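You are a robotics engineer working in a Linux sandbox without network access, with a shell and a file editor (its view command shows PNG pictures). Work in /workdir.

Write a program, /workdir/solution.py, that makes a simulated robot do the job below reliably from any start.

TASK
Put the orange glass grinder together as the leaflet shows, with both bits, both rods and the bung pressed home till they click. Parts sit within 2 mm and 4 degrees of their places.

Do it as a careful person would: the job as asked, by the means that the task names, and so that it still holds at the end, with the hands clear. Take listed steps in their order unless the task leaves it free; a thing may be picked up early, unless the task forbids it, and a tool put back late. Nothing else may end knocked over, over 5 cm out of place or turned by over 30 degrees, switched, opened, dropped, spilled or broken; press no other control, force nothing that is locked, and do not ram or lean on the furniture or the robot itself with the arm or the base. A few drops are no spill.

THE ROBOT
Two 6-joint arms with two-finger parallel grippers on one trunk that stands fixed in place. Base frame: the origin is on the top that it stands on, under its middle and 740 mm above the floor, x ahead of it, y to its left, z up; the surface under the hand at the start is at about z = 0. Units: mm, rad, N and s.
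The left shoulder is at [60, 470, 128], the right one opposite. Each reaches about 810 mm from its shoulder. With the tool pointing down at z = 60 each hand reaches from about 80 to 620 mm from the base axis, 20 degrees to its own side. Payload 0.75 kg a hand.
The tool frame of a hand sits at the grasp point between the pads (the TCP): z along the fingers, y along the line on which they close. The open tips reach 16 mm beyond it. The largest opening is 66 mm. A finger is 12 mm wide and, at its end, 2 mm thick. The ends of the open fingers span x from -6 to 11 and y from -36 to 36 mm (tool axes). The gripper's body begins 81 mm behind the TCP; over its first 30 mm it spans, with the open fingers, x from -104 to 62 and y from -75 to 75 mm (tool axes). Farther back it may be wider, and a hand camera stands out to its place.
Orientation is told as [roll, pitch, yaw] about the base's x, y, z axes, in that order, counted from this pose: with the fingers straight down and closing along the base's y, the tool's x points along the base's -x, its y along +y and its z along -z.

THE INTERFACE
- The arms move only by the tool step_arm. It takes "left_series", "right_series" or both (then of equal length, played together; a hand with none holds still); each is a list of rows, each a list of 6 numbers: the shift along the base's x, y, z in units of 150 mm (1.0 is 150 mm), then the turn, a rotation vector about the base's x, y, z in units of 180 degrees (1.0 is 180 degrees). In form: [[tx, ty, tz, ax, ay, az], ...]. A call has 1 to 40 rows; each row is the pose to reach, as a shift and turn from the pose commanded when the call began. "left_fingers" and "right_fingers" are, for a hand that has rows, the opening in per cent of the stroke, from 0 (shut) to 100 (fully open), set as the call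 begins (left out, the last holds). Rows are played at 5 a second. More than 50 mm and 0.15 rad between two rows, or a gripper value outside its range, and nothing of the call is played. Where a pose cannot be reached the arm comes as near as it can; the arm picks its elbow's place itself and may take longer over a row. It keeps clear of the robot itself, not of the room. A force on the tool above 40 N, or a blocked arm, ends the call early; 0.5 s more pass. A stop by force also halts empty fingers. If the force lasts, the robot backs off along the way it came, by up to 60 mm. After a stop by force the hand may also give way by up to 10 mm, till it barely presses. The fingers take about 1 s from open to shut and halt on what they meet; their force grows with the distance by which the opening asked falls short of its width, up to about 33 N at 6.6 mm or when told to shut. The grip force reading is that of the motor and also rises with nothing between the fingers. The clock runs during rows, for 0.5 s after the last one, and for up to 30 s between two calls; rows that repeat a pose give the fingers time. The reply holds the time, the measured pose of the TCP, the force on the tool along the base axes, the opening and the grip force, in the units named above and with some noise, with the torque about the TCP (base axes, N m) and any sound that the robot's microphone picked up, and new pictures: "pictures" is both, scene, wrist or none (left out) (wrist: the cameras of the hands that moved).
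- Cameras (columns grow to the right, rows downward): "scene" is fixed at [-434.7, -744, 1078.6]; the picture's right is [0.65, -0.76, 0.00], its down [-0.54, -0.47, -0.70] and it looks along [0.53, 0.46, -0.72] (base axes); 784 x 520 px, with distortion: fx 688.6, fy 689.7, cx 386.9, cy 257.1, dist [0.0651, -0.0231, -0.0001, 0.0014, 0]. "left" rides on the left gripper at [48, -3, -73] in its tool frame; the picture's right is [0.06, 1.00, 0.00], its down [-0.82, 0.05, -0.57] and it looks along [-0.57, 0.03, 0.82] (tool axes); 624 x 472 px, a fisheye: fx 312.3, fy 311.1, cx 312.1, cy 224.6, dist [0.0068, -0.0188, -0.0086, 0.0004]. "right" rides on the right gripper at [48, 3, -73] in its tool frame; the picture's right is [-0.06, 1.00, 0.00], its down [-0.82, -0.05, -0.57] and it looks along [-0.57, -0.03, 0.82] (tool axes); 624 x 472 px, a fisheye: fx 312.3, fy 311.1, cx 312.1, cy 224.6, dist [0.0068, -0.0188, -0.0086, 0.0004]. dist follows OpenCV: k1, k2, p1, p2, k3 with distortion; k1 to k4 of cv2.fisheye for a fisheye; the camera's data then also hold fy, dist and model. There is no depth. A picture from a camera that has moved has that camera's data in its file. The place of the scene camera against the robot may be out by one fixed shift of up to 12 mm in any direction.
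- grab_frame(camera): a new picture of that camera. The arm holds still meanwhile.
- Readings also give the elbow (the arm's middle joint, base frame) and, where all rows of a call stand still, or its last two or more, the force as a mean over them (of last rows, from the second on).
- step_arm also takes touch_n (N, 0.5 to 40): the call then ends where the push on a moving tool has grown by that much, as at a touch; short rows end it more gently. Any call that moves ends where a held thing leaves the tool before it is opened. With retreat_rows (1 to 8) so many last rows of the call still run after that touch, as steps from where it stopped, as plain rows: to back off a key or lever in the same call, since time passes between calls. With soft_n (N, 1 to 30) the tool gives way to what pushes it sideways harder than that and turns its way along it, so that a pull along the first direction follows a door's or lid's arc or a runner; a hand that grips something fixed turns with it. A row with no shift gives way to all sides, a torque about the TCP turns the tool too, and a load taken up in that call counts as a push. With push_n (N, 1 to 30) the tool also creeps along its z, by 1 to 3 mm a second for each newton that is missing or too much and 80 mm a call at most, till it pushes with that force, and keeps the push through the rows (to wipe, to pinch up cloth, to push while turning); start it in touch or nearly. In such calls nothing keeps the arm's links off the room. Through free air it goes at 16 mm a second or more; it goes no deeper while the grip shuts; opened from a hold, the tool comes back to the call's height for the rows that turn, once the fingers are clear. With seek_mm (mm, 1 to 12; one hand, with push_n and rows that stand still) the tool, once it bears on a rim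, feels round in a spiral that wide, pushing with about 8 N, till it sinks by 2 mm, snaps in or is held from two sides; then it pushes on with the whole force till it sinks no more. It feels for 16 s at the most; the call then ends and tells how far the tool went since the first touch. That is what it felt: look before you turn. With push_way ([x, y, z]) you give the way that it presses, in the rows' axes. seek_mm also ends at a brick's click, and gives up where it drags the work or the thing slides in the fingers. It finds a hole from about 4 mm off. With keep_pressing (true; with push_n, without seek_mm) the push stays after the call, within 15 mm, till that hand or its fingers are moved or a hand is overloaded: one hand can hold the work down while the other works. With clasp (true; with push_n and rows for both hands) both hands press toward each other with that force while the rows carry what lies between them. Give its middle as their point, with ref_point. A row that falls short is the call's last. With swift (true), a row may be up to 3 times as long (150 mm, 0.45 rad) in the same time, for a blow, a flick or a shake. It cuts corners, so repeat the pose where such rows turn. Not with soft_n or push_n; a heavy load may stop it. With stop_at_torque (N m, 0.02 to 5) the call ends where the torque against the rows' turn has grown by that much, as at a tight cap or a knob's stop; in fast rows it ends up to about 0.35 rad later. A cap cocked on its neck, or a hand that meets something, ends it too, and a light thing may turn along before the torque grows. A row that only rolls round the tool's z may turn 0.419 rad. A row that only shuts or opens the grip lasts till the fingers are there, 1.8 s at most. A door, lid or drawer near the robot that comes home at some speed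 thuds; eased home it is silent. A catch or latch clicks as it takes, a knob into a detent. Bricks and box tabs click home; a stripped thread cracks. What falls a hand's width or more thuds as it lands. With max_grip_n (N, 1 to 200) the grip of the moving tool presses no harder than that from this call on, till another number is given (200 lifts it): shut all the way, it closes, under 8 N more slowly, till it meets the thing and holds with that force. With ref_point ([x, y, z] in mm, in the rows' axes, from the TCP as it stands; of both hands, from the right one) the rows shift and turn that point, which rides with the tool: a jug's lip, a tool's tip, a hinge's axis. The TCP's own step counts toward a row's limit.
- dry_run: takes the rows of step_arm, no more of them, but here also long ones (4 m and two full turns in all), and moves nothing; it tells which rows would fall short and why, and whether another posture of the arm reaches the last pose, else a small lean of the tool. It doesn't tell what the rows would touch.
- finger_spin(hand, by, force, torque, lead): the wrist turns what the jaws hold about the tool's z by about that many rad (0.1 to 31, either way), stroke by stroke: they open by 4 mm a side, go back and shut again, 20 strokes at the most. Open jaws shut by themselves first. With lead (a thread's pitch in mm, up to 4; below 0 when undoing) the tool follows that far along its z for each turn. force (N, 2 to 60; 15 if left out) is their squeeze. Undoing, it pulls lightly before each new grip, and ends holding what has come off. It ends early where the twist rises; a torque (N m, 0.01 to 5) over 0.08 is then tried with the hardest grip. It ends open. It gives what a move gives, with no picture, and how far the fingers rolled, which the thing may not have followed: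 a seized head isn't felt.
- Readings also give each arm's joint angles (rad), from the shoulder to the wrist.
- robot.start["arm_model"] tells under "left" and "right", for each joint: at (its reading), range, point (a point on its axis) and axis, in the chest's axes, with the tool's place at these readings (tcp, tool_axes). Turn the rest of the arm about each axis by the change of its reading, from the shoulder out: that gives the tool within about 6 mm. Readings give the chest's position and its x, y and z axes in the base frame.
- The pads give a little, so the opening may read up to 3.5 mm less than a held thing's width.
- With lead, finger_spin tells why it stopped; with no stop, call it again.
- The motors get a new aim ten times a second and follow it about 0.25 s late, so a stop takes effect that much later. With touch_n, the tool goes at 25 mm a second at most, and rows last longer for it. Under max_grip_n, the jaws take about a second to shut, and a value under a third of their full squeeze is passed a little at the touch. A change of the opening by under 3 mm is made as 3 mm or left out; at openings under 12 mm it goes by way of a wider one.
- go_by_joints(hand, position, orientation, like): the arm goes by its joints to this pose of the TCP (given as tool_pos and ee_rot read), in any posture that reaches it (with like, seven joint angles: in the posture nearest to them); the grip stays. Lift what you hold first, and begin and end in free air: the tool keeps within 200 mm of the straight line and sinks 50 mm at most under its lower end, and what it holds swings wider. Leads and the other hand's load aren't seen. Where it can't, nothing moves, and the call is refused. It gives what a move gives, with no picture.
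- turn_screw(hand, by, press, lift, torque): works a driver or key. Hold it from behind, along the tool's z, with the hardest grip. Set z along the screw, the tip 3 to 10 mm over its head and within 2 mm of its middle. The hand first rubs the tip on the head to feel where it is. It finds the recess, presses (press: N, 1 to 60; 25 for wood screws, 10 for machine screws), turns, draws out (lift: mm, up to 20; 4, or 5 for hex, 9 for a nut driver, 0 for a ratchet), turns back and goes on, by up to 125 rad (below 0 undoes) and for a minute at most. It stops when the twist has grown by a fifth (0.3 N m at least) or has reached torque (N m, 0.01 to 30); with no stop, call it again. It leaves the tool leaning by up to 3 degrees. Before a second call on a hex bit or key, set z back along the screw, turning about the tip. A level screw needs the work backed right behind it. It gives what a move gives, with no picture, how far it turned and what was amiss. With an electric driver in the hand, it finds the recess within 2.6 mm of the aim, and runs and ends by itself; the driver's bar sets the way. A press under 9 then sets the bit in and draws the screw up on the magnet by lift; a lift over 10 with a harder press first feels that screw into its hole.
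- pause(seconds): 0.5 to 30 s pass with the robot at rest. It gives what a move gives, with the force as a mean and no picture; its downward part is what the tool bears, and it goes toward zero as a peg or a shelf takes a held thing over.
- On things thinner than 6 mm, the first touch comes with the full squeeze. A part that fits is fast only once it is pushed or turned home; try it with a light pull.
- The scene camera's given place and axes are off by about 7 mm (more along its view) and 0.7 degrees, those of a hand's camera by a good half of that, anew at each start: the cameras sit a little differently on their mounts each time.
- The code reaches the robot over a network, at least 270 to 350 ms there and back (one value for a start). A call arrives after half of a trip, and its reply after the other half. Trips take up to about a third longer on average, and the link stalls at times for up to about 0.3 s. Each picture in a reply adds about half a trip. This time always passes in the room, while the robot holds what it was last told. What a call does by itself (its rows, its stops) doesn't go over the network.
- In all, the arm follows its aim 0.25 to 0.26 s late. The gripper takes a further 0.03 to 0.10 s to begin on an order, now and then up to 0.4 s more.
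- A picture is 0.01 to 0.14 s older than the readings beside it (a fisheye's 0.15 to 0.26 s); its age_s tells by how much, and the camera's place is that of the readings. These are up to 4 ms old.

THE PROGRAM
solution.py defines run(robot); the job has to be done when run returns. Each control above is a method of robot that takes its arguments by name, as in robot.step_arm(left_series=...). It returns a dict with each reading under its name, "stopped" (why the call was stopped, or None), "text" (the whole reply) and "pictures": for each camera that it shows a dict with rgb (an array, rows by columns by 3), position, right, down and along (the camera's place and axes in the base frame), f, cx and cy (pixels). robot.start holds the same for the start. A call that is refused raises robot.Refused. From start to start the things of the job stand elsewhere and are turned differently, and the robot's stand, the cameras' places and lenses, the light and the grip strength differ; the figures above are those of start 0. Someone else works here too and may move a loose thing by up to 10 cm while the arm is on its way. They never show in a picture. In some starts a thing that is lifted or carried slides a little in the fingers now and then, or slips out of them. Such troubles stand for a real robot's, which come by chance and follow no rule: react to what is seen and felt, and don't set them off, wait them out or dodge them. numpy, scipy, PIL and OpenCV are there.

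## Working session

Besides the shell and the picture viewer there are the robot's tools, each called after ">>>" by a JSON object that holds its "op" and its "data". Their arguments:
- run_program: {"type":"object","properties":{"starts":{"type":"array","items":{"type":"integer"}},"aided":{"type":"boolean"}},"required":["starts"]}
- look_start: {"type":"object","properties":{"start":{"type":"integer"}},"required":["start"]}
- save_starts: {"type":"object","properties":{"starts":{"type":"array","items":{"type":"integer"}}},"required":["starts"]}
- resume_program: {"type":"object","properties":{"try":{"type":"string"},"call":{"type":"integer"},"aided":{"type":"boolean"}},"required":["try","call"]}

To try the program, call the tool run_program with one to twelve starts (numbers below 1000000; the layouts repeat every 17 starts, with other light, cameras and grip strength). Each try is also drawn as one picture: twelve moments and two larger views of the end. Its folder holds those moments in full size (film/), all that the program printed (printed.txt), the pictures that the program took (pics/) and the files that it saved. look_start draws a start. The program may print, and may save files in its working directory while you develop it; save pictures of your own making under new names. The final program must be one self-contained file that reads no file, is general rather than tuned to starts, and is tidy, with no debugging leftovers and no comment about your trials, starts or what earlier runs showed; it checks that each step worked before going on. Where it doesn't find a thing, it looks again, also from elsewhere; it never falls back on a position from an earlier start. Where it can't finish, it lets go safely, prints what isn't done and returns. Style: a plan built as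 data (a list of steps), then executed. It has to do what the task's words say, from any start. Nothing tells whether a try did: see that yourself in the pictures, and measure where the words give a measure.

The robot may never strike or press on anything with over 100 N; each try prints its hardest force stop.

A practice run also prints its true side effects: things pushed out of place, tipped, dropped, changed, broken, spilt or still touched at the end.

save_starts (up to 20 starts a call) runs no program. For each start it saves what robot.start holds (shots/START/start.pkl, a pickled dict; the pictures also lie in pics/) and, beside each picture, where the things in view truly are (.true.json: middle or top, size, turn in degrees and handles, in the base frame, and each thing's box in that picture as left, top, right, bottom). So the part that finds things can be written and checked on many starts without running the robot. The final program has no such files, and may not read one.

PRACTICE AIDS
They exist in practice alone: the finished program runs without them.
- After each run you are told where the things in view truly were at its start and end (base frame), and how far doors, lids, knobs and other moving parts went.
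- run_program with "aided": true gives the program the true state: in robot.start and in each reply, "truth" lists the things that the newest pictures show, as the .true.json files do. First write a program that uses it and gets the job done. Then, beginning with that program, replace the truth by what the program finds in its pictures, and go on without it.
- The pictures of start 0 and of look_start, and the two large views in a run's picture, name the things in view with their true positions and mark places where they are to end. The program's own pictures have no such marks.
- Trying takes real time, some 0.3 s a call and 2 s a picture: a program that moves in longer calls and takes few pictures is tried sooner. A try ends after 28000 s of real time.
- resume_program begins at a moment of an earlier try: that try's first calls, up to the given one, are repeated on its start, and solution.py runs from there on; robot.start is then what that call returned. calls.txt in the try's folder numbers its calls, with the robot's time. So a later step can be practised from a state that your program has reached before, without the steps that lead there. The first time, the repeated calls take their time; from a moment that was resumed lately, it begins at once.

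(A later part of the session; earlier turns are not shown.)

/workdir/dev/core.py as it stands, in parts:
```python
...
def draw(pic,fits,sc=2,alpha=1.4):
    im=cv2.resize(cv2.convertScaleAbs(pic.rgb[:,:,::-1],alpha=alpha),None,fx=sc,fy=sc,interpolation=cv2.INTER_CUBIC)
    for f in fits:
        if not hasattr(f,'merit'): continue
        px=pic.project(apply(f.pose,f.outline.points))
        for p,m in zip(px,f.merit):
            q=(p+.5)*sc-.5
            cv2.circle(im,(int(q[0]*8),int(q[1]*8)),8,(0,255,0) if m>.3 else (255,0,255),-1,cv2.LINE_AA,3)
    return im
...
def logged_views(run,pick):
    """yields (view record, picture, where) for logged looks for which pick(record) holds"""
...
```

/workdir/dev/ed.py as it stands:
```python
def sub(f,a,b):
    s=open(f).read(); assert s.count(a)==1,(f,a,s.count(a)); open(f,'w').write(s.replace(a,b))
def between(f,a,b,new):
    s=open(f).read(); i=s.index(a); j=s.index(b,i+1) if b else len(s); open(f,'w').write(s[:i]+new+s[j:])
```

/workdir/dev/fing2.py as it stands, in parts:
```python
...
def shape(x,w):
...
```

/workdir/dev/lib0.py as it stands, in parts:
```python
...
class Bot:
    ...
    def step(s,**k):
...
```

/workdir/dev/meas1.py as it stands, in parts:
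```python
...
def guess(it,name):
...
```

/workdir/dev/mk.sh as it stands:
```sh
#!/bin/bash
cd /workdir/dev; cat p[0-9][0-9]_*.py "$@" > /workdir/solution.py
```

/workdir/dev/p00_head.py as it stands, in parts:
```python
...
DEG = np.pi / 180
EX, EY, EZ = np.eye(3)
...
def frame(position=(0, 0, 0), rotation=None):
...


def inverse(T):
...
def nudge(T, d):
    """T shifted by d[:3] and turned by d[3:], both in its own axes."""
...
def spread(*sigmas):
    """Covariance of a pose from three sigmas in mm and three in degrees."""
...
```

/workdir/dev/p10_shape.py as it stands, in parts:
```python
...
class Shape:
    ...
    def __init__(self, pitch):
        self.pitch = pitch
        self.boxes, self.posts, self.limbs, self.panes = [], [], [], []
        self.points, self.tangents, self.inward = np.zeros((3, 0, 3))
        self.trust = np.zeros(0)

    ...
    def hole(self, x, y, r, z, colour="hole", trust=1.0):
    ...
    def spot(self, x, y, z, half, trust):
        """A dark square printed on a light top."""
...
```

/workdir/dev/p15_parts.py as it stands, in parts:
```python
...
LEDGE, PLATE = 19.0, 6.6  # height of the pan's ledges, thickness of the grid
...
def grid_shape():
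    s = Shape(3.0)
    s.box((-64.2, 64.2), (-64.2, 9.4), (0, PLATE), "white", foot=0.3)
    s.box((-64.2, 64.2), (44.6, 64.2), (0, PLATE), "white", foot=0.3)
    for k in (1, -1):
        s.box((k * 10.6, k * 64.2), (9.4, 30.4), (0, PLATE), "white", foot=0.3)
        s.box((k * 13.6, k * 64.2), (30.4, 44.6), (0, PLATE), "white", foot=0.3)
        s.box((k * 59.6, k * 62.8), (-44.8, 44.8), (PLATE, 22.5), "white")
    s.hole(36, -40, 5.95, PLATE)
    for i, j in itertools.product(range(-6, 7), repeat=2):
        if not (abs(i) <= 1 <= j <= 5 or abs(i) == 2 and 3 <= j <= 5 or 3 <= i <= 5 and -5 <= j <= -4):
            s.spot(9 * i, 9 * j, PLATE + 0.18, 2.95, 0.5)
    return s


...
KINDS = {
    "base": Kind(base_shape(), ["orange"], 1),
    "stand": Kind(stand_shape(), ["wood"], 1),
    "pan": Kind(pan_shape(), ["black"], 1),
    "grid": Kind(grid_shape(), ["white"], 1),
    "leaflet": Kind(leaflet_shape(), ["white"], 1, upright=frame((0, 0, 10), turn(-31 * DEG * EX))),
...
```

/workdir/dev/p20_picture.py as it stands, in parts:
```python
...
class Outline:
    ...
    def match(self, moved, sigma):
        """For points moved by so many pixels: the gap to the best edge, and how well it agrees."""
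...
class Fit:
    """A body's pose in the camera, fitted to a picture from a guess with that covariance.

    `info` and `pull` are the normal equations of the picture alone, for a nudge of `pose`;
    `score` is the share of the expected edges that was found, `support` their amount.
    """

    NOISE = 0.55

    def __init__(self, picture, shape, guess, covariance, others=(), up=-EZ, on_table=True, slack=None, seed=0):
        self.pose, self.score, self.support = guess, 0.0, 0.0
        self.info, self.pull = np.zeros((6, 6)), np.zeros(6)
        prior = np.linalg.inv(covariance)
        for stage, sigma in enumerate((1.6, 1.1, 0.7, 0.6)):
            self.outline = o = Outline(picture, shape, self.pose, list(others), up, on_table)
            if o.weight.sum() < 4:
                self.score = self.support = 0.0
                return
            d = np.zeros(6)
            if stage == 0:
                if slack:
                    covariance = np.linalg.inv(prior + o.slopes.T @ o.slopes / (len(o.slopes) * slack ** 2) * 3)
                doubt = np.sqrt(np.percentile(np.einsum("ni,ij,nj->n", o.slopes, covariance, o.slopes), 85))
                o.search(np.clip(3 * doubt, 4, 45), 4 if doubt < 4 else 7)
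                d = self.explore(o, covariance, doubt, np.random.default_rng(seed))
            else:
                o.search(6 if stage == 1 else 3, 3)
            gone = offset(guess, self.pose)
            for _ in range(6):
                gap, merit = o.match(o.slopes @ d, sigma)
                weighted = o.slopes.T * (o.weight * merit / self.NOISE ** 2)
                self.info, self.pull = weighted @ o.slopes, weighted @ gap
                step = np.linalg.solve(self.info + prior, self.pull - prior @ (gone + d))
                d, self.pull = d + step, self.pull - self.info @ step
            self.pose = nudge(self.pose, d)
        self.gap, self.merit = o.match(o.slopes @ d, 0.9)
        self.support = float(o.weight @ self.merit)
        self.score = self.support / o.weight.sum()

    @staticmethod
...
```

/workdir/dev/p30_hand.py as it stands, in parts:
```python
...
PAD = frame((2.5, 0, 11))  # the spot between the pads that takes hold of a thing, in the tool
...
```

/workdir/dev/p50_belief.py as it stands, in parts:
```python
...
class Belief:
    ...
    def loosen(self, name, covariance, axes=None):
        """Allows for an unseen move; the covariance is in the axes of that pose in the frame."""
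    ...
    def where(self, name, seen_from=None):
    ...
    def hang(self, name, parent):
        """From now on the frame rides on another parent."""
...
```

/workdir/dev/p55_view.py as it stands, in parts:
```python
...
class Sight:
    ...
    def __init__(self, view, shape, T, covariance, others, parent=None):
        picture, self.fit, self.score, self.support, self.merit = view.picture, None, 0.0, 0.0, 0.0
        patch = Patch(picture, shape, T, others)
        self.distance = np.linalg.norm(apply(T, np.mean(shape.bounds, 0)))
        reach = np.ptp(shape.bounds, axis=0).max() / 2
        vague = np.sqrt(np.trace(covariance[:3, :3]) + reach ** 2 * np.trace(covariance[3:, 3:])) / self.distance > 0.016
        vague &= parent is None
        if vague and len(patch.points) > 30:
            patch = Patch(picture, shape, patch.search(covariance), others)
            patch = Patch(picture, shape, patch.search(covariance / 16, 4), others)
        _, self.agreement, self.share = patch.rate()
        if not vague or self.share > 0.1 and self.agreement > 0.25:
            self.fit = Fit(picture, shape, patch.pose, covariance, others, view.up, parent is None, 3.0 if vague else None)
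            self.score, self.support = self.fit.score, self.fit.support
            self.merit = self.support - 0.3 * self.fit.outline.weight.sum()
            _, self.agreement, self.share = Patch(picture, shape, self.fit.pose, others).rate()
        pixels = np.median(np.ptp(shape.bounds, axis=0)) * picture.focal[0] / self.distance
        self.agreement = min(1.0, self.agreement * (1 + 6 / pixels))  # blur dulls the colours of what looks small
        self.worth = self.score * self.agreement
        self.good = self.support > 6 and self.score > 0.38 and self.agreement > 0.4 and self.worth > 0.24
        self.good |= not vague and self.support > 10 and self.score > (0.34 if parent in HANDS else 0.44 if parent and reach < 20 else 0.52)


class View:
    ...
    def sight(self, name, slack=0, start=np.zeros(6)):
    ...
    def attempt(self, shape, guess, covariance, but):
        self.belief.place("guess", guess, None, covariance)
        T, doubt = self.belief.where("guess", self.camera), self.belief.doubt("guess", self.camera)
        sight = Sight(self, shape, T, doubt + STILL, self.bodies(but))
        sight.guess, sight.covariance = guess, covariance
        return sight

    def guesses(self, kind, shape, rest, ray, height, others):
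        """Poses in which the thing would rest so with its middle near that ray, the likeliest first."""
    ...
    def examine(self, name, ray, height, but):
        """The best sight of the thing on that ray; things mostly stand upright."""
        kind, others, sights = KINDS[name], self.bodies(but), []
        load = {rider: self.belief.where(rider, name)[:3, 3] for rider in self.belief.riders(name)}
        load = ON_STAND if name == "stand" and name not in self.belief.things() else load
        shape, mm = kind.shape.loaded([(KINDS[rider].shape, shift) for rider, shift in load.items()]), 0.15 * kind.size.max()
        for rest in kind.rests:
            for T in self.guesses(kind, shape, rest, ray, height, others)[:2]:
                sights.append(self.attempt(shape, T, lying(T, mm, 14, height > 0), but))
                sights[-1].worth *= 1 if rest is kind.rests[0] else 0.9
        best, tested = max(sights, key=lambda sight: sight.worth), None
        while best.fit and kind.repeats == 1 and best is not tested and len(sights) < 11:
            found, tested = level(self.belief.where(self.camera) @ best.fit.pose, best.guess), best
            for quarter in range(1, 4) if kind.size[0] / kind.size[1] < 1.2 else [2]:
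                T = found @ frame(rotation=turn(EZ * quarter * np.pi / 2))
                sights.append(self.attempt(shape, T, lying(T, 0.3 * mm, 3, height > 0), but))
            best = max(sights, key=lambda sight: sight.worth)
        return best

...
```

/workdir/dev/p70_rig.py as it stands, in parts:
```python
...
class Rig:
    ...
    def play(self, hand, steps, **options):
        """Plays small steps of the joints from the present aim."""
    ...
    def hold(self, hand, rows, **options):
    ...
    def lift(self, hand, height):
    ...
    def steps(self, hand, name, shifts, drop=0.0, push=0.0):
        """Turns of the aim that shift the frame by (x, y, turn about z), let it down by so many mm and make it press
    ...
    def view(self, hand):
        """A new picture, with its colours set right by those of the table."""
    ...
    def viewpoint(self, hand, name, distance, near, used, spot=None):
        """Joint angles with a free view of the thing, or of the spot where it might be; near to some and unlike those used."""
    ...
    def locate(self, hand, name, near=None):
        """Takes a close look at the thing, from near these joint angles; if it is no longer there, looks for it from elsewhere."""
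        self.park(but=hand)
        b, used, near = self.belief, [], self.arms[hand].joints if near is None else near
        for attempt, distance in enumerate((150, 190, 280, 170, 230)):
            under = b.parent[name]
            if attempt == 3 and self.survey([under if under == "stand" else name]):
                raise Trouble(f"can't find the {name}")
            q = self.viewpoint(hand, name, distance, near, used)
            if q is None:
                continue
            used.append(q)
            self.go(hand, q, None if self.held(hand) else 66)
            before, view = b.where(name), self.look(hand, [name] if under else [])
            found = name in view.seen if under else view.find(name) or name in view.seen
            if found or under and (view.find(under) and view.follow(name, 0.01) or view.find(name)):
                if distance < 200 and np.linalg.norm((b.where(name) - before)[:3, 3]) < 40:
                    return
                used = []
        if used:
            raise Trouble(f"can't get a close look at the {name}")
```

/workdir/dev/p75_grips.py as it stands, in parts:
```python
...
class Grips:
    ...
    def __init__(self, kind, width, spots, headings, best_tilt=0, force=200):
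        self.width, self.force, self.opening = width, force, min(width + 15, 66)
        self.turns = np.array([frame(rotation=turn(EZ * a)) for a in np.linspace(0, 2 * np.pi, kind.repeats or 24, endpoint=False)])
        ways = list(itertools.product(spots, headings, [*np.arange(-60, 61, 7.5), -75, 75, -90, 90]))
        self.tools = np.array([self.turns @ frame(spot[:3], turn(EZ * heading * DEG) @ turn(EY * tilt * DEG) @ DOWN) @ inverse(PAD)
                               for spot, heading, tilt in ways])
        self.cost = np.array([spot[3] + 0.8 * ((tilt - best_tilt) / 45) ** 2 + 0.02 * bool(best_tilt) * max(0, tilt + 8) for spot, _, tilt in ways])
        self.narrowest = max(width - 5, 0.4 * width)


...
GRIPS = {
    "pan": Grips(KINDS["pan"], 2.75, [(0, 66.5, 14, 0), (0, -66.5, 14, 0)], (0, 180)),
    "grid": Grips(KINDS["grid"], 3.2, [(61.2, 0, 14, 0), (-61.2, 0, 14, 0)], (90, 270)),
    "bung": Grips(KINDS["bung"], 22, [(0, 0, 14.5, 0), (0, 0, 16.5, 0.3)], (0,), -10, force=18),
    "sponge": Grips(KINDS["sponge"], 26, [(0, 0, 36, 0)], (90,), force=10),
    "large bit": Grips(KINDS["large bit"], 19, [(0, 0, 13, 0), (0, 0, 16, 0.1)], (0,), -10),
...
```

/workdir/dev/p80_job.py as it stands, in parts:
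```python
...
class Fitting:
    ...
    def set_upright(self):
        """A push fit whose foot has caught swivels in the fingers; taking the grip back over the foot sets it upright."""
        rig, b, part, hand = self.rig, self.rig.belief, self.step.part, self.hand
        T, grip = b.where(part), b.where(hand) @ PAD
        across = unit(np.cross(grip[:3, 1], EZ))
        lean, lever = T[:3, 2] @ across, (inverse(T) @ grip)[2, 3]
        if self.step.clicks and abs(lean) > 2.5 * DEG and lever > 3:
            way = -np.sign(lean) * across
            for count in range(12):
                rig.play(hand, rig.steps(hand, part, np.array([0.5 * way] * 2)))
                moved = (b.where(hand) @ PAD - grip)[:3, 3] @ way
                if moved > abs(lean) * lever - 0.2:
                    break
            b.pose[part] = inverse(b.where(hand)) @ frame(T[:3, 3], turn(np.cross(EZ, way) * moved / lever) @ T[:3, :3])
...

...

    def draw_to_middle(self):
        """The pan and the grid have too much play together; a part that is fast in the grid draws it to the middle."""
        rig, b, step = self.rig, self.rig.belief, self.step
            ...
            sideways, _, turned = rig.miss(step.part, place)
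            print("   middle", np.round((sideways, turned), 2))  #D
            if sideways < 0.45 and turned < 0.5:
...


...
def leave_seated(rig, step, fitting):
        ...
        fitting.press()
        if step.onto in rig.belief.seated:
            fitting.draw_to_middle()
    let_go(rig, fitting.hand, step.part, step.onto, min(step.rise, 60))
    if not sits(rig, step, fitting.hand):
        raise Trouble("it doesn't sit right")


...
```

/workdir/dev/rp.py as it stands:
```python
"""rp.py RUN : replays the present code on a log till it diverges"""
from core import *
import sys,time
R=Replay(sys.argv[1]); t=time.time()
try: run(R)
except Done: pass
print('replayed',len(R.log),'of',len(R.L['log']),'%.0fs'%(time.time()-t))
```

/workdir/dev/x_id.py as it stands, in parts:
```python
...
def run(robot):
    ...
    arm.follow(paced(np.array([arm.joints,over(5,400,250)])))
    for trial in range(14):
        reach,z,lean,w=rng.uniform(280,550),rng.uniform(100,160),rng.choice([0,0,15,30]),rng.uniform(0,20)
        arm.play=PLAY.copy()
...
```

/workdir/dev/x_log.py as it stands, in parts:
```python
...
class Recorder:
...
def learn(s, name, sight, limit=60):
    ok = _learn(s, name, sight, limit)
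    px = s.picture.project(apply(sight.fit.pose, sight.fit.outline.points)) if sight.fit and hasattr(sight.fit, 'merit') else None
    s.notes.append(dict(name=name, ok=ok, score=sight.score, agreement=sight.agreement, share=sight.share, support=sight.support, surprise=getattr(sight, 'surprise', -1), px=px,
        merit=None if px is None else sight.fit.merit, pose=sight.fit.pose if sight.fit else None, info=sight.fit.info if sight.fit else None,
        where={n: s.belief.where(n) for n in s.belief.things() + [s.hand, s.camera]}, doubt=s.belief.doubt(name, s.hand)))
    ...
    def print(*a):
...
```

```bash
cd /workdir/dev; export OMP_NUM_THREADS=1; cat > t_alias.py <<'E'
"""t_alias.py RUN... : merits of the grid's fit one pitch aside"""
from core import *
import sys,glob,time
kind=KINDS['grid']
for d in sorted(sum((glob.glob(f'/workdir/runs/{p}*') for p in sys.argv[1:]),[])):
    run=d.split('/')[-1]; out=[]; t0=time.time(); k=0
    for v,p,W in logged_views(run,lambda v:any(n['name']=='grid' and n['ok'] and n['score']<0.72 for n in v['notes']) and v['held']!='grid'):
        k+=1
        if k%2: continue
        n=[n for n in v['notes'] if n['name']=='grid' and n['ok']][0]; cam=W[v['hand']+' camera']
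        others=[(KINDS[m].shape,inverse(cam)@W[m]) for m in W if m in KINDS and m!='grid']
        ms=[]
        for way in (0*EX,EX,-EX,EY,-EY):
            f=Fit(p,kind.shape,nudge(n['pose'],np.r_[9*way,0,0,0]),spread(1,1,1,1,1,1),others,cam[2,:3],False)
            ms.append((f.support-0.3*f.outline.weight.sum(),f.score,f.support))
        b=max(ms[1:])
        out.append(f"{v['call']}:{ms[0][1]:.2f}/{ms[0][2]:.0f} {b[0]-ms[0][0]:+.0f}"+(f" ({b[1]:.2f})!!" if b[0]>ms[0][0] else ''))
    print(run,f'{(time.time()-t0)/max(1,len(out)):.2f}s',' | '.join(out))
E
python t_alias.py 029_start10 029_start13 028_start9
```

```text
028_start9 0.16s 
029_start10 0.57s 187:0.62/18 -0 | 194:0.49/126 +88 (0.90)!! | 198:0.54/142 +82 (0.91)!! | 205:0.63/154 +54 (0.87)!! | 221:0.66/158 +45 (0.87)!! | 225:0.67/159 +43 (0.86)!! | 229:0.67/159 +43 (0.87)!! | 233:0.68/164 +43 (0.87)!! | 237:0.68/160 +42 (0.86)!! | 241:0.69/159 +37 (0.87)!! | 245:0.70/161 +34 (0.87)!! | 249:0.69/160 +36 (0.87)!! | 411:0.70/108 -7 | 748:0.50/19 +8 (0.73)!! | 763:0.55/24 +5 (0.72)!! | 778:0.50/18 +8 (0.72)!! | 782:0.50/21 +8 (0.76)!! | 786:0.53/22 +3 (0.65)!! | 790:0.52/23 +3 (0.65)!! | 794:0.50/22 +4 (0.65)!! | 806:0.63/31 -0
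029_start13 0.55s 272:0.62/41 -2 | 418:0.60/38 -1
```

```bash
cd /workdir/dev; export OMP_NUM_THREADS=1; python sv.py 029_start10 740 782 1; sed -n 1,400p ../runs/029_start10/notes.txt | awk -F'[][]' '$2>720 && $2<800'
```

```text
740 l base 0.54 0.42 s58 x1 | grid 0.81 0.81 s37 x1 | second rod 0.65 0.65 s45 x0 |
746 l base 0.56 0.37 s46 x0 | grid 0.52 0.62 s20 x1 | second rod 0.71 0.60 s51 x1 |
748 l base 0.58 0.39 s47 x1 | grid 0.54 0.60 s20 x1 | second rod 0.69 0.57 s50 x0 |
761 l base 0.57 0.40 s44 x1 | grid 0.51 0.56 s19 x1 | second rod 0.71 0.54 s47 x5 |
763 l base 0.54 0.41 s40 x1 | grid 0.54 0.64 s23 x0 | second rod 0.71 0.61 s41 x12 |
776 l base 0.57 0.40 s44 x1 | grid 0.50 0.58 s20 x0 | second rod 0.70 0.56 s44 x1 |
778 l base 0.56 0.36 s44 x1 | grid 0.46 0.56 s19 x0 | second rod 0.72 0.53 s46 x3 |
780 l base 0.56 0.37 s44 x1 | grid 0.47 0.65 s20 x0 | second rod 0.70 0.58 s47 x1 |
782 l base 0.54 0.39 s41 x1 | grid 0.51 0.64 s22 x1 | second rod 0.70 0.53 s35 x1 |
[728]    close second rod [24.4   0.7   1.28  0.2 ]
[735]    rim 14 [ 0.06 -0.1   0.24]
[740]    circle 1.5 1 [0.9 9.6 2.6] [-1.3  0.9  0.3]  
[744]    felt [0.8 1.2 2.6] [ 0.8 -1.1 13.1]
[746]    seen [0.9 0.1 5.4] 
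[748]    circle 1.3 4 [1.  0.1 5.7] [-0.5  0.   3.1]  
[761]    upright [ 5.5 34.  11.   2.2] [0.5 0.2 1. ]
[763]    circle 1.3 4 [0.5 0.5 3.1] [-0.2 -0.4  5.4]  
[776]    upright [-3.2 33.4 11.   1.2] [0.4 0.4 1.2]
[778]    circle 1.3 4 [0.4 0.3 0.7] [ 1.6 -1.4 13.6]  
[780]    circle 1.3 4 [0.4 0.2 1.5] [ 0.6  0.  15.4]  
[782]    circle 1.3 4 [ 0.7 -0.9  1.7] [ 0.4 -0.5 17. ]  
[784]    circle 1.3 4 [ 0.6 -0.9  1.7] [ 0.2 -1.8 26.2]  
[786]    circle 1.3 4 [ 0.7 -0.9  2. ] [ 0.4 -5.1 33.7]  
[788]    circle 1.3 0 [ 0.7 -0.8  1.8] [ 0.2 -2.5 28.6]  
[790]       only ['grid', 'second rod']
[790]    circle 1.3 0 [ 0.8 -0.7  1.7] [-1.7  4.3 20.5]  
[792]    circle 1.3 0 [ 0.7 -0.9  1.8] [ 0.5 -2.9 32.6]  
[794]    circle 1.3 0 [ 0.7 -0.8  1.8] [ 2.2 -6.2 34.3]  
[798]    after True [ 0.25 -0.22  0.47]
```

View /workdir/tmp/a.png

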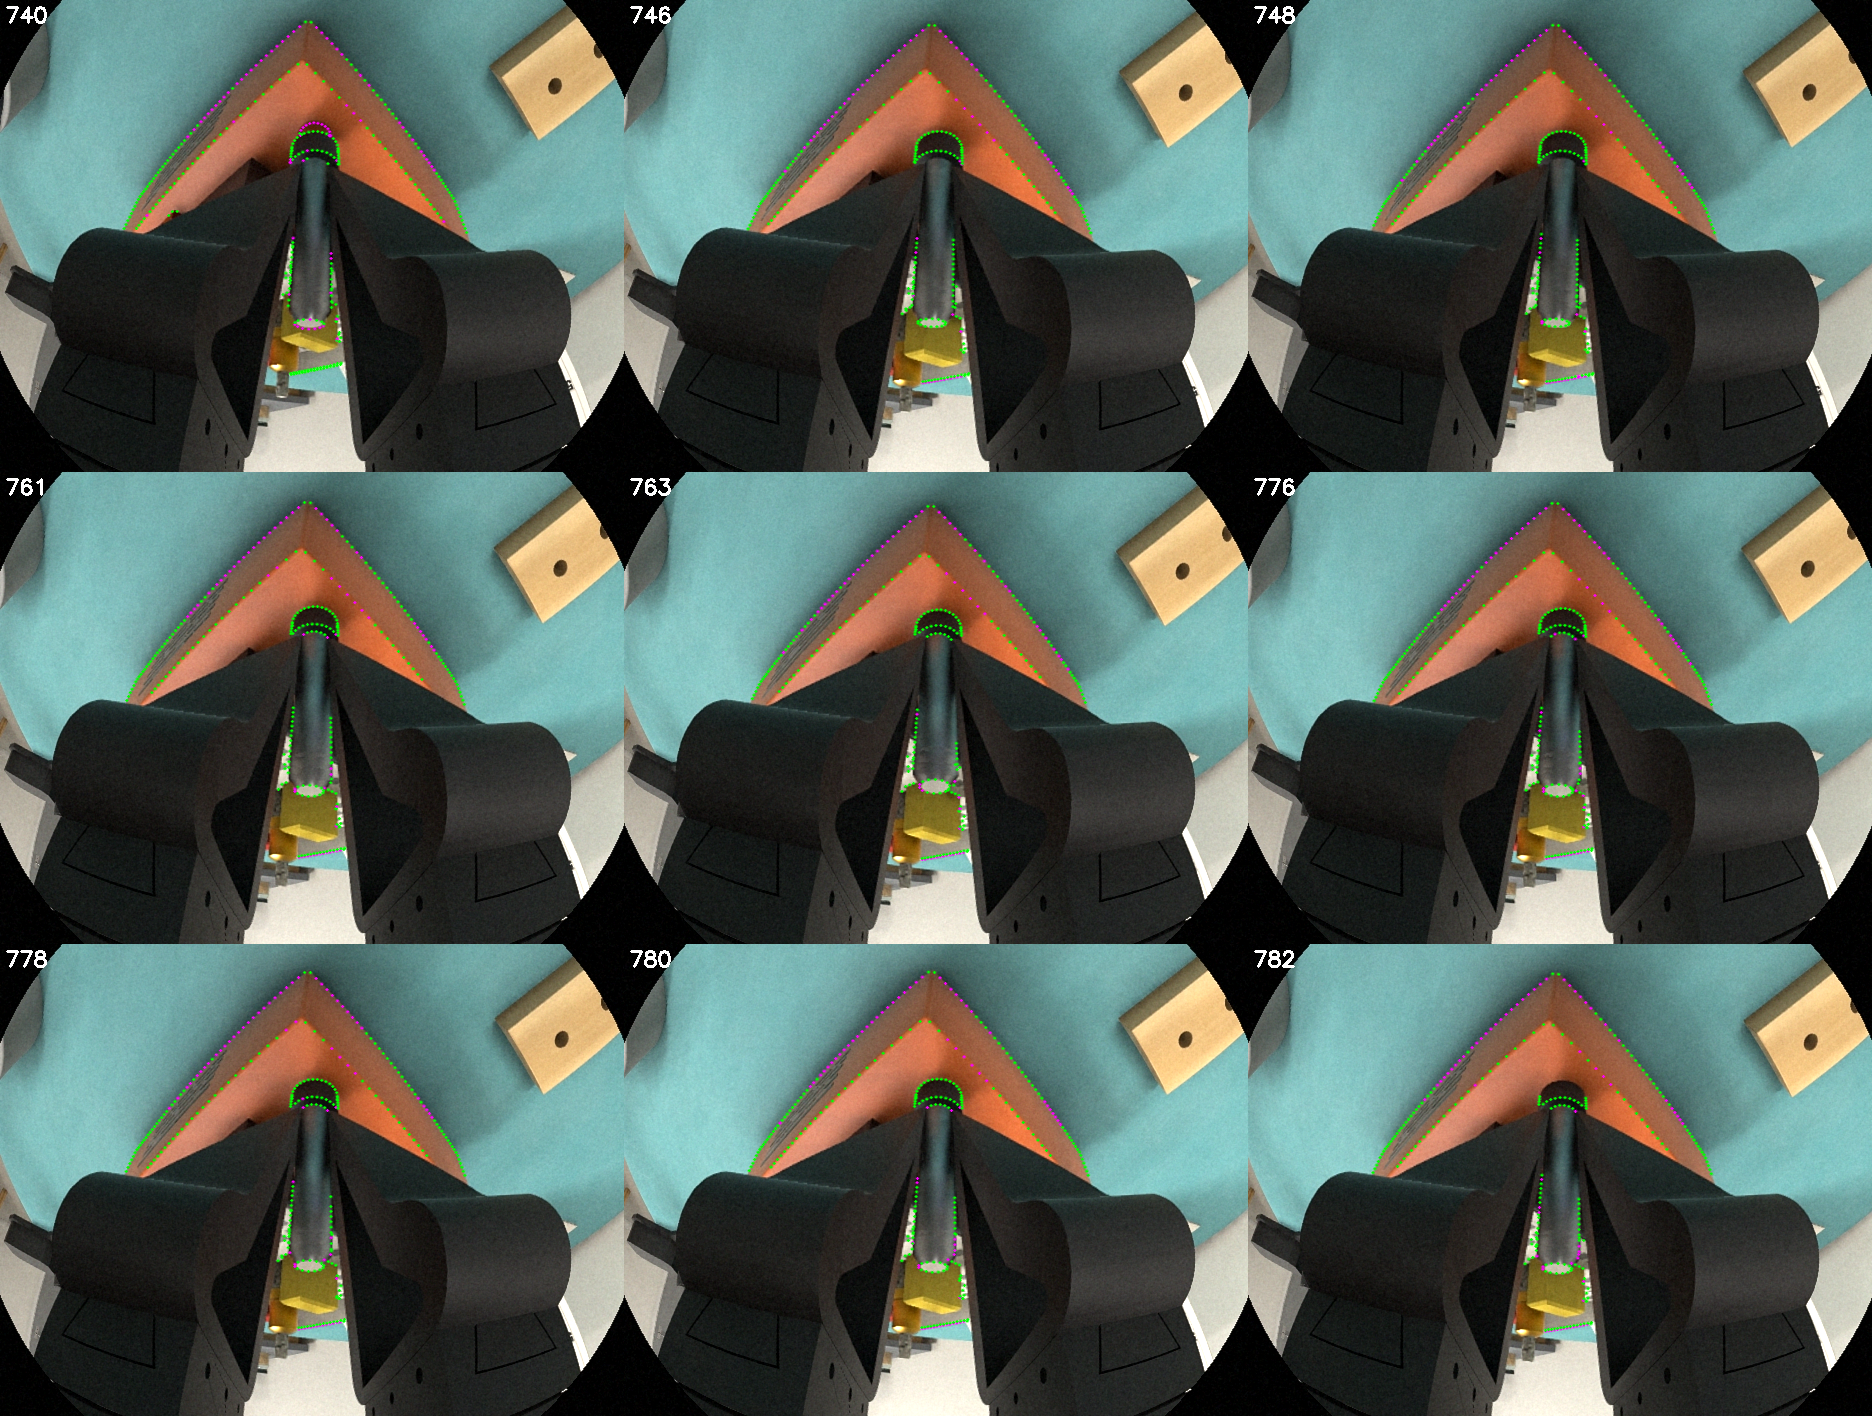

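```bash
cd /workdir/dev; export OMP_NUM_THREADS=1; cat > e_.py <<'E'
from ed import *
# 1 rests
sub('p55_view.py','''        sight.guess, sight.covariance = guess, covariance
        return sight
''','''        sight.guess, sight.covariance = guess, covariance
        sight.worth *= 1 if guess[2, 2] > 0.8 else 0.9 if guess[2, 2] > -0.8 else 0.85  # things mostly stand upright
        return sight
''')
sub('p55_view.py','''                sights[-1].worth *= 1 if rest is kind.rests[0] else 0.9
''','')
sub('p55_view.py','"""The best sight of the thing on that ray; things mostly stand upright."""','"""The best sight of the thing on that ray."""')
sub('p70_rig.py','q = self.viewpoint(hand, name, distance, near, used)\n','q = self.viewpoint(hand, name, distance, near, used + self.shunned[hand])\n')
sub('p75_grips.py','[*np.arange(-60, 61, 7.5), -75, 75, -90, 90]','[*np.arange(-60, 61, 7.5), -75, 75, -90, 90, -135, 135]')
sub('p75_grips.py','[(0, 0, 14.5, 0), (0, 0, 16.5, 0.3)]','[(0, 0, 14.5, 0), (0, 0, 16.5, 0.3), (0, 0, 10, 2)]')
# 2 alias
sub('p10_shape.py','''        self.pitch = pitch
''','''        self.pitch, self.period = pitch, 0
''')
sub('p15_parts.py','''    s.hole(36, -40, 5.95, PLATE)
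''','''    s.hole(36, -40, 5.95, PLATE)
    s.period = 9
''')
sub('p15_parts.py','s.spot(9 * i, 9 * j,','s.spot(s.period * i, s.period * j,')
sub('p20_picture.py','''        self.pose, self.score, self.support = guess, 0.0, 0.0
''','''        self.pose, self.score, self.support, self.merit = guess, 0.0, 0.0, 0.0
''')
sub('p20_picture.py','''                self.score = self.support = 0.0
''','')
sub('p20_picture.py','''        self.gap, self.merit = o.match(o.slopes @ d, 0.9)
        self.support = float(o.weight @ self.merit)
        self.score = self.support / o.weight.sum()
''','''        self.each = o.match(o.slopes @ d, 0.9)[1]  #D
        self.support = float(o.weight @ o.match(o.slopes @ d, 0.9)[1])
        self.score, self.merit = self.support / o.weight.sum(), self.support - 0.3 * o.weight.sum()
''')
sub('p20_picture.py','''    `score` is the share of the expected edges that was found, `support` their amount.
''','''    `score` is the share of the expected edges that was found, `support` their amount, and
    `merit` that amount less something for those that are missing.
''')
sub('p55_view.py','''            self.fit = Fit(picture, shape, patch.pose, covariance, others, view.up, parent is None, 3.0 if vague else None)
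            self.score, self.support = self.fit.score, self.fit.support
            self.merit = self.support - 0.3 * self.fit.outline.weight.sum()
''','''            fit = functools.partial(Fit, picture, shape, others=others, up=view.up, on_table=parent is None)
            self.fit = fit(patch.pose, covariance, slack=3.0 if vague else None)
            while shape.period and self.fit.support > 40 and self.fit.score < 0.76:  # a pattern nearly fits one period aside, too
                beside = [fit(self.fit.pose @ frame(shape.period * way), spread(1, 1, 1, 1, 1, 1)) for way in (EX, -EX, EY, -EY)]
                best = max(beside, key=lambda other: other.merit)
                if best.merit < self.fit.merit + 12:
                    break
                self.fit = best
            self.score, self.support, self.merit = self.fit.score, self.fit.support, self.fit.merit
''')
sub('x_log.py',"hasattr(sight.fit, 'merit')","hasattr(sight.fit, 'each')")
sub('x_log.py',"else sight.fit.merit,","else sight.fit.each,")
sub('core.py',"if not hasattr(f,'merit')","if not hasattr(f,'each')")
sub('core.py',"zip(px,f.merit)","zip(px,f.each)")
# 3 regrip
sub('p80_job.py','''    def draw_to_middle(self):
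''','''    def grip_higher(self):
        """Pressing has slid the fingers down the part; they take it anew just under its top."""
        rig, b, part, hand = self.rig, self.rig.belief, self.step.part, self.hand
        rig.hold(hand, 5, opening=GRIPS[part].width + 7)
        b.hang(part, self.step.onto)
        rig.lift(hand, max(2, KINDS[part].size[2] - 1.5 - (b.where(hand, part) @ PAD)[2, 3]))
        rig.hold(hand, 6, opening=0)
        b.hang(part, hand)
        b.loosen(part, spread(0.7, 0.7, 0.7, 0.5, 0.5, 0.5))

    def draw_to_middle(self):
''')
sub('p80_job.py','''        if step.onto in rig.belief.seated:
            fitting.draw_to_middle()
''','''        if step.onto in rig.belief.seated:
            fitting.grip_higher()
            fitting.draw_to_middle()
''')
sub('p80_job.py','''print("   middle", np.round((sideways, turned), 2))  #D''','''print("   middle", np.round((sideways, turned, (b.where(self.hand, step.part) @ PAD)[2, 3]), 2))  #D''')
# 4
sub('p80_job.py','abs(lean) > 2.5 * DEG','abs(lean) > 4.5 * DEG')
sub('p80_job.py','range(12):\n                rig.play(hand, rig.steps(hand, part, np.array([0.5 * way] * 2)))','range(14):\n                rig.play(hand, rig.steps(hand, part, np.array([0.6 * way] * 2)))')
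E
python e_.py; python t_lying.py bung 3 12; python t_lying.py "large bit" 2 12
```

```text
14:26.1l135L>5.7l-90L>1.5l-53 14:26.1l135L>5.7l-90L>1.5l-53 14:26.1l135L>5.7l-90L>1.5l-53 14:26.1l135L>5.7l-90L>1.5l-53 0:20.8r-135L>2.5l-53 1:22.7r135L>2.4r-53 2:18.9l135L>2.4l-53 3:18.0l135L>1.4l-53 4:18.5l135L>1.9l-60 5:18.8l135L>2.3l-53 6:18.8l135L>2.3l-45 7:30.1r135L>5.3r-75L>2.1r-53 8:19.0r135L>2.3r-45 9:18.4l135L>1.5l-53 10:20.0l135L>3.4l53 11:18.9r135L>2.4r-45
inf 0 of 16 460.88068079948425
Still running in the background as job /tmp/bash_jobs.1000/a38050557ca4 (pid 9347).
```

```bash
cd /workdir/dev; export OMP_NUM_THREADS=1; sleep 100; cat /tmp/bash_jobs.1000/a38050557ca4/stdout; timeout 400 python rp.py 029_start10 | tail -8; ./mk.sh x_log.py
```

```text
14:26.1l135L>5.7l-90L>1.5l-53 14:26.1l135L>5.7l-90L>1.5l-53 14:26.1l135L>5.7l-90L>1.5l-53 14:26.1l135L>5.7l-90L>1.5l-53 0:20.8r-135L>2.5l-53 1:22.7r135L>2.4r-53 2:18.9l135L>2.4l-53 3:18.0l135L>1.4l-53 4:18.5l135L>1.9l-60 5:18.8l135L>2.3l-53 6:18.8l135L>2.3l-45 7:30.1r135L>5.3r-75L>2.1r-53 8:19.0r135L>2.3r-45 9:18.4l135L>1.5l-53 10:20.0l135L>3.4l53 11:18.9r135L>2.4r-45
inf 0 of 16 460.88068079948425
   grasp [ 0.29 -0.74  0.5 ]
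      only ['grid', 'bung']
      only ['grid', 'bung']
      only ['grid', 'bung']
      only ['grid', 'bung']
   close bung [16.66  9.47  5.53  0.4 ]
diverged at 202 grab_frame step_arm
replayed 201 of 861 85s
```

>>> {"op": "run_program", "data": {"starts": [0,1,2,3,4,5], "aided": true}}

```text
start 0: the program ran to its end; ended at 1195 s after 649 calls; force stops 0; side effects: none; picture: runs/030_start0/film.png
truly, at the start (base frame, mm): grinder motor base middle [259.0, -94.0, 63.0], turned -96.0 degrees; grinder water pan middle [176.0, 179.0, 13.0], turned 2.0 degrees; grinder work grid middle [166.0, -284.0, 12.0], turned 79.0 degrees; wick sponge middle [285.0, -490.0, 23.0], turned 141.0 degrees; splash shield middle [429.0, 251.0, 69.0], turned -90.0 degrees; large grinding bit middle [225.0, -410.0, 11.0], turned 141.0 degrees; small grinding bit middle [273.0, -271.0, 15.0], turned -64.0 degrees; filler bung middle [366.0, -235.0, 10.0], turned -137.0 degrees; shield rod middle [430.0, 131.0, 42.0], turned -90.0 degrees; shield rod middle [430.0, 81.0, 42.0], turned -90.0 degrees; grinder leaflet middle [548.0, -292.0, 133.0], turned -95.0 degrees; draining stand middle [429.0, 171.0, 16.0], turned -90.0 degrees
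truly, at the end (base frame, mm): grinder motor base middle [259.0, -94.0, 63.0], turned -96.0 degrees; grinder water pan middle [245.0, -92.0, 85.0], turned -95.0 degrees; grinder work grid middle [244.0, -91.0, 103.0], turned -95.0 degrees; wick sponge middle [281.0, -95.0, 99.0], turned 85.0 degrees; splash shield middle [337.0, -101.0, 133.0], turned -96.0 degrees; large grinding bit middle [264.0, -94.0, 105.0], turned -161.0 degrees; small grinding bit middle [264.0, -95.0, 131.0], turned -109.0 degrees; filler bung middle [201.0, -123.0, 101.0], turned -98.0 degrees; shield rod middle [343.0, -42.0, 96.0], turned -140.0 degrees; shield rod middle [331.0, -161.0, 96.0], turned -126.0 degrees; grinder leaflet middle [548.0, -292.0, 133.0], turned -95.0 degrees
[649] the grinder is put together

start 1: the program ran to its end; ended at 1559 s after 831 calls; force stops 1, the hardest at 40 N; side effects: none; picture: runs/030_start1/film.png
truly, at the start (base frame, mm): grinder motor base middle [244.0, -48.0, 63.0], turned -155.0 degrees; grinder water pan middle [117.0, 228.0, 13.0], turned -27.0 degrees; grinder work grid middle [111.0, -276.0, 12.0], turned 76.0 degrees; wick sponge middle [277.0, -201.0, 23.0], turned 143.0 degrees; splash shield middle [352.0, 343.0, 69.0], turned -71.0 degrees; large grinding bit middle [274.0, -390.0, 11.0], turned -95.0 degrees; small grinding bit middle [387.0, -225.0, 15.0], turned -29.0 degrees; filler bung middle [397.0, -46.0, 10.0], turned 143.0 degrees; shield rod middle [391.0, 229.0, 42.0], turned -71.0 degrees; shield rod middle [407.0, 182.0, 42.0], turned -71.0 degrees; draining stand middle [378.0, 267.0, 16.0], turned -71.0 degrees; grinder leaflet middle [569.0, -228.0, 133.0], turned -78.0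 degrees
truly, at the end (base frame, mm): grinder motor base middle [244.0, -48.0, 63.0], turned -155.0 degrees; grinder water pan middle [238.0, -33.0, 85.0], turned -155.0 degrees; grinder work grid middle [238.0, -33.0, 103.0], turned -155.0 degrees; wick sponge middle [254.0, -68.0, 99.0], turned 25.0 degrees; splash shield middle [276.0, -119.0, 133.0], turned -155.0 degrees; large grinding bit middle [246.0, -53.0, 105.0], turned 2.0 degrees; small grinding bit middle [246.0, -52.0, 131.0], turned 46.0 degrees; filler bung middle [189.0, -12.0, 101.0], turned 127.0 degrees; shield rod middle [331.0, -94.0, 96.0], turned -154.0 degrees; shield rod middle [222.0, -144.0, 96.0], turned -127.0 degrees; draining stand middle [376.0, 271.0, 16.0], turned -71.0 degrees; grinder leaflet middle [569.0, -228.0, 133.0], turned -78.0 degrees
[332] sponge: it didn't go in
[831] the grinder is put together

start 2: the program ran to its end; ended at 1313 s after 698 calls; force stops 0; side effects: none; picture: runs/030_start2/film.png
truly, at the start (base frame, mm): grinder motor base middle [194.0, -37.0, 63.0], turned -91.0 degrees; grinder water pan middle [144.0, 277.0, 13.0], turned -91.0 degrees; grinder work grid middle [139.0, -283.0, 12.0], turned -20.0 degrees; wick sponge middle [283.0, -161.0, 23.0], turned -172.0 degrees; splash shield middle [343.0, 319.0, 69.0], turned -84.0 degrees; large grinding bit middle [381.0, -130.0, 11.0], turned -25.0 degrees; small grinding bit middle [313.0, -421.0, 15.0], turned 36.0 degrees; filler bung middle [99.0, 83.0, 10.0], turned 7.0 degrees; shield rod middle [356.0, 200.0, 42.0], turned -84.0 degrees; shield rod middle [361.0, 150.0, 42.0], turned -84.0 degrees; draining stand middle [352.0, 240.0, 16.0], turned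 -84.0 degrees; grinder leaflet middle [550.0, -119.0, 133.0], turned -93.0 degrees
truly, at the end (base frame, mm): grinder motor base middle [195.0, -36.0, 63.0], turned -90.0 degrees; grinder water pan middle [180.0, -37.0, 85.0], turned -90.0 degrees; grinder work grid middle [180.0, -37.0, 103.0], turned -90.0 degrees; wick sponge middle [217.0, -37.0, 99.0], turned -90.0 degrees; splash shield middle [273.0, -36.0, 133.0], turned -90.0 degrees; large grinding bit middle [200.0, -36.0, 105.0], turned -67.0 degrees; small grinding bit middle [200.0, -36.0, 131.0], turned 32.0 degrees; filler bung middle [140.0, -74.0, 101.0], turned -28.0 degrees; shield rod middle [273.0, 23.0, 96.0], turned -156.0 degrees; shield rod middle [272.0, -97.0, 96.0], turned -77.0 degrees; draining stand middle [349.0, 242.0, 16.0], turned -84.0 degrees
[324] sponge: it didn't go in
[698] the grinder is put together

start 3: the program ran to its end; ended at 1436 s after 722 calls; force stops 0; side effects: none; picture: runs/030_start3/film.png
truly, at the start (base frame, mm): grinder motor base middle [171.0, -6.0, 63.0], turned 173.0 degrees; grinder water pan middle [208.0, 193.0, 13.0], turned 90.0 degrees; grinder work grid middle [258.0, -251.0, 12.0], turned -114.0 degrees; wick sponge middle [63.0, -240.0, 23.0], turned -165.0 degrees; splash shield middle [390.0, 317.0, 69.0], turned -91.0 degrees; large grinding bit middle [206.0, -418.0, 11.0], turned 91.0 degrees; small grinding bit middle [135.0, -176.0, 15.0], turned 34.0 degrees; filler bung middle [436.0, 185.0, 11.0], turned 87.0 degrees; shield rod middle [389.0, 197.0, 42.0], turned -91.0 degrees; shield rod middle [389.0, 147.0, 42.0], turned -91.0 degrees; grinder leaflet middle [519.0, -232.0, 133.0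], turned -91.0 degrees; draining stand middle [389.0, 237.0, 16.0], turned -91.0 degrees
truly, at the end (base frame, mm): grinder motor base middle [171.0, -6.0, 63.0], turned 173.0 degrees; grinder water pan middle [173.0, 10.0, 85.0], turned 172.0 degrees; grinder work grid middle [173.0, 10.0, 103.0], turned 172.0 degrees; wick sponge middle [168.0, -27.0, 99.0], turned 172.0 degrees; splash shield middle [162.0, -83.0, 133.0], turned 173.0 degrees; small grinding bit middle [171.0, -10.0, 131.0], turned 24.0 degrees; filler bung middle [143.0, 55.0, 101.0], turned -131.0 degrees; shield rod middle [221.0, -91.0, 96.0], turned -168.0 degrees; shield rod middle [102.0, -75.0, 96.0], turned 157.0 degrees; grinder leaflet middle [519.0, -232.0, 133.0], turned -91.0 degrees; draining stand middle [384.0, 241.0, 16.0], turned -91.0 degrees
[722] the grinder is put together

start 4: the program ran to its end; ended at 1211 s after 625 calls; force stops 0; side effects: none; picture: runs/030_start4/film.png
truly, at the start (base frame, mm): grinder motor base middle [315.0, -50.0, 63.0], turned -90.0 degrees; grinder water pan middle [148.0, 245.0, 13.0], turned 124.0 degrees; grinder work grid middle [56.0, -153.0, 12.0], turned 39.0 degrees; wick sponge middle [305.0, -191.0, 23.0], turned -154.0 degrees; splash shield middle [499.0, 311.0, 69.0], turned -75.0 degrees; large grinding bit middle [437.0, -308.0, 11.0], turned 71.0 degrees; small grinding bit middle [234.0, -249.0, 15.0], turned -123.0 degrees; filler bung middle [229.0, 74.0, 10.0], turned -65.0 degrees; shield rod middle [529.0, 195.0, 42.0], turned -75.0 degrees; shield rod middle [541.0, 146.0, 42.0], turned -75.0 degrees; grinder leaflet middle [597.0, -214.0, 133.0], turned -93.0 degrees; draining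 stand middle [519.0, 233.0, 16.0], turned -75.0 degrees
truly, at the end (base frame, mm): grinder motor base middle [315.0, -50.0, 63.0], turned -90.0 degrees; grinder water pan middle [301.0, -50.0, 85.0], turned -90.0 degrees; grinder work grid middle [300.0, -50.0, 103.0], turned -90.0 degrees; wick sponge middle [338.0, -50.0, 99.0], turned 90.0 degrees; splash shield middle [393.0, -50.0, 133.0], turned -90.0 degrees; large grinding bit middle [320.0, -50.0, 105.0], turned 22.0 degrees; small grinding bit middle [320.0, -50.0, 131.0], turned -163.0 degrees; filler bung middle [260.0, -86.0, 101.0], turned -56.0 degrees; shield rod middle [393.0, 10.0, 96.0], turned -135.0 degrees; shield rod middle [393.0, -110.0, 96.0], turned 179.0 degrees
[625] the grinder is put together

start 5: the program ran to its end; ended at 848 s after 377 calls; force stops 0; side effects: gr bung is still touched; picture: runs/030_start5/film.png
truly, at the start (base frame, mm): grinder motor base middle [191.0, -59.0, 63.0], turned -79.0 degrees; grinder water pan middle [137.0, 271.0, 13.0], turned -174.0 degrees; grinder work grid middle [199.0, -271.0, 12.0], turned -76.0 degrees; wick sponge middle [350.0, -232.0, 23.0], turned 84.0 degrees; splash shield middle [381.0, 346.0, 69.0], turned -109.0 degrees; large grinding bit middle [174.0, -392.0, 11.0], turned -74.0 degrees; small grinding bit middle [321.0, -285.0, 15.0], turned 98.0 degrees; filler bung middle [123.0, 90.0, 10.0], turned -45.0 degrees; shield rod middle [341.0, 233.0, 42.0], turned -109.0 degrees; shield rod middle [324.0, 185.0, 42.0], turned -109.0 degrees; grinder leaflet middle [517.0, -269.0, 133.0], turned -97.0 degrees; draining stand middle [354.0, 270.0, 16.0], turned -109.0 degrees
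truly, at the end (base frame, mm): grinder motor base middle [191.0, -59.0, 63.0], turned -79.0 degrees; grinder water pan middle [177.0, -61.0, 85.0], turned -79.0 degrees; grinder work grid middle [178.0, -60.0, 103.0], turned -79.0 degrees; wick sponge middle [350.0, -232.0, 23.0], turned 84.0 degrees; splash shield middle [381.0, 346.0, 69.0], turned -109.0 degrees; large grinding bit middle [174.0, -392.0, 11.0], turned -74.0 degrees; small grinding bit middle [321.0, -285.0, 15.0], turned 98.0 degrees; filler bung middle [280.0, 468.0, 314.0], turned -81.0 degrees; shield rod middle [341.0, 233.0, 42.0], turned -109.0 degrees; shield rod middle [324.0, 185.0, 42.0], turned -109.0 degrees; draining stand middle [354.0, 270.0, 16.0], turned -109.0 degrees; grinder leaflet middle [517.0, -269.0, 133.0], turned -97.0 degrees
[185] bung: lost sight of it on the way down
[364] bung: it didn't go in
[367] bung: no way to put it down
[368] bung: no way to put it down
[369] bung: no way to put it down
[370] bung: no way to put it down
[371] bung: no way to put it down
[372] bung: no way to put it down
[373] bung: no way to put it down
[374] bung: no way to put it down
[375] bung: no way to put it down
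[377] not done: bung, sponge, large bit, small bit, first rod, second rod, shield
```

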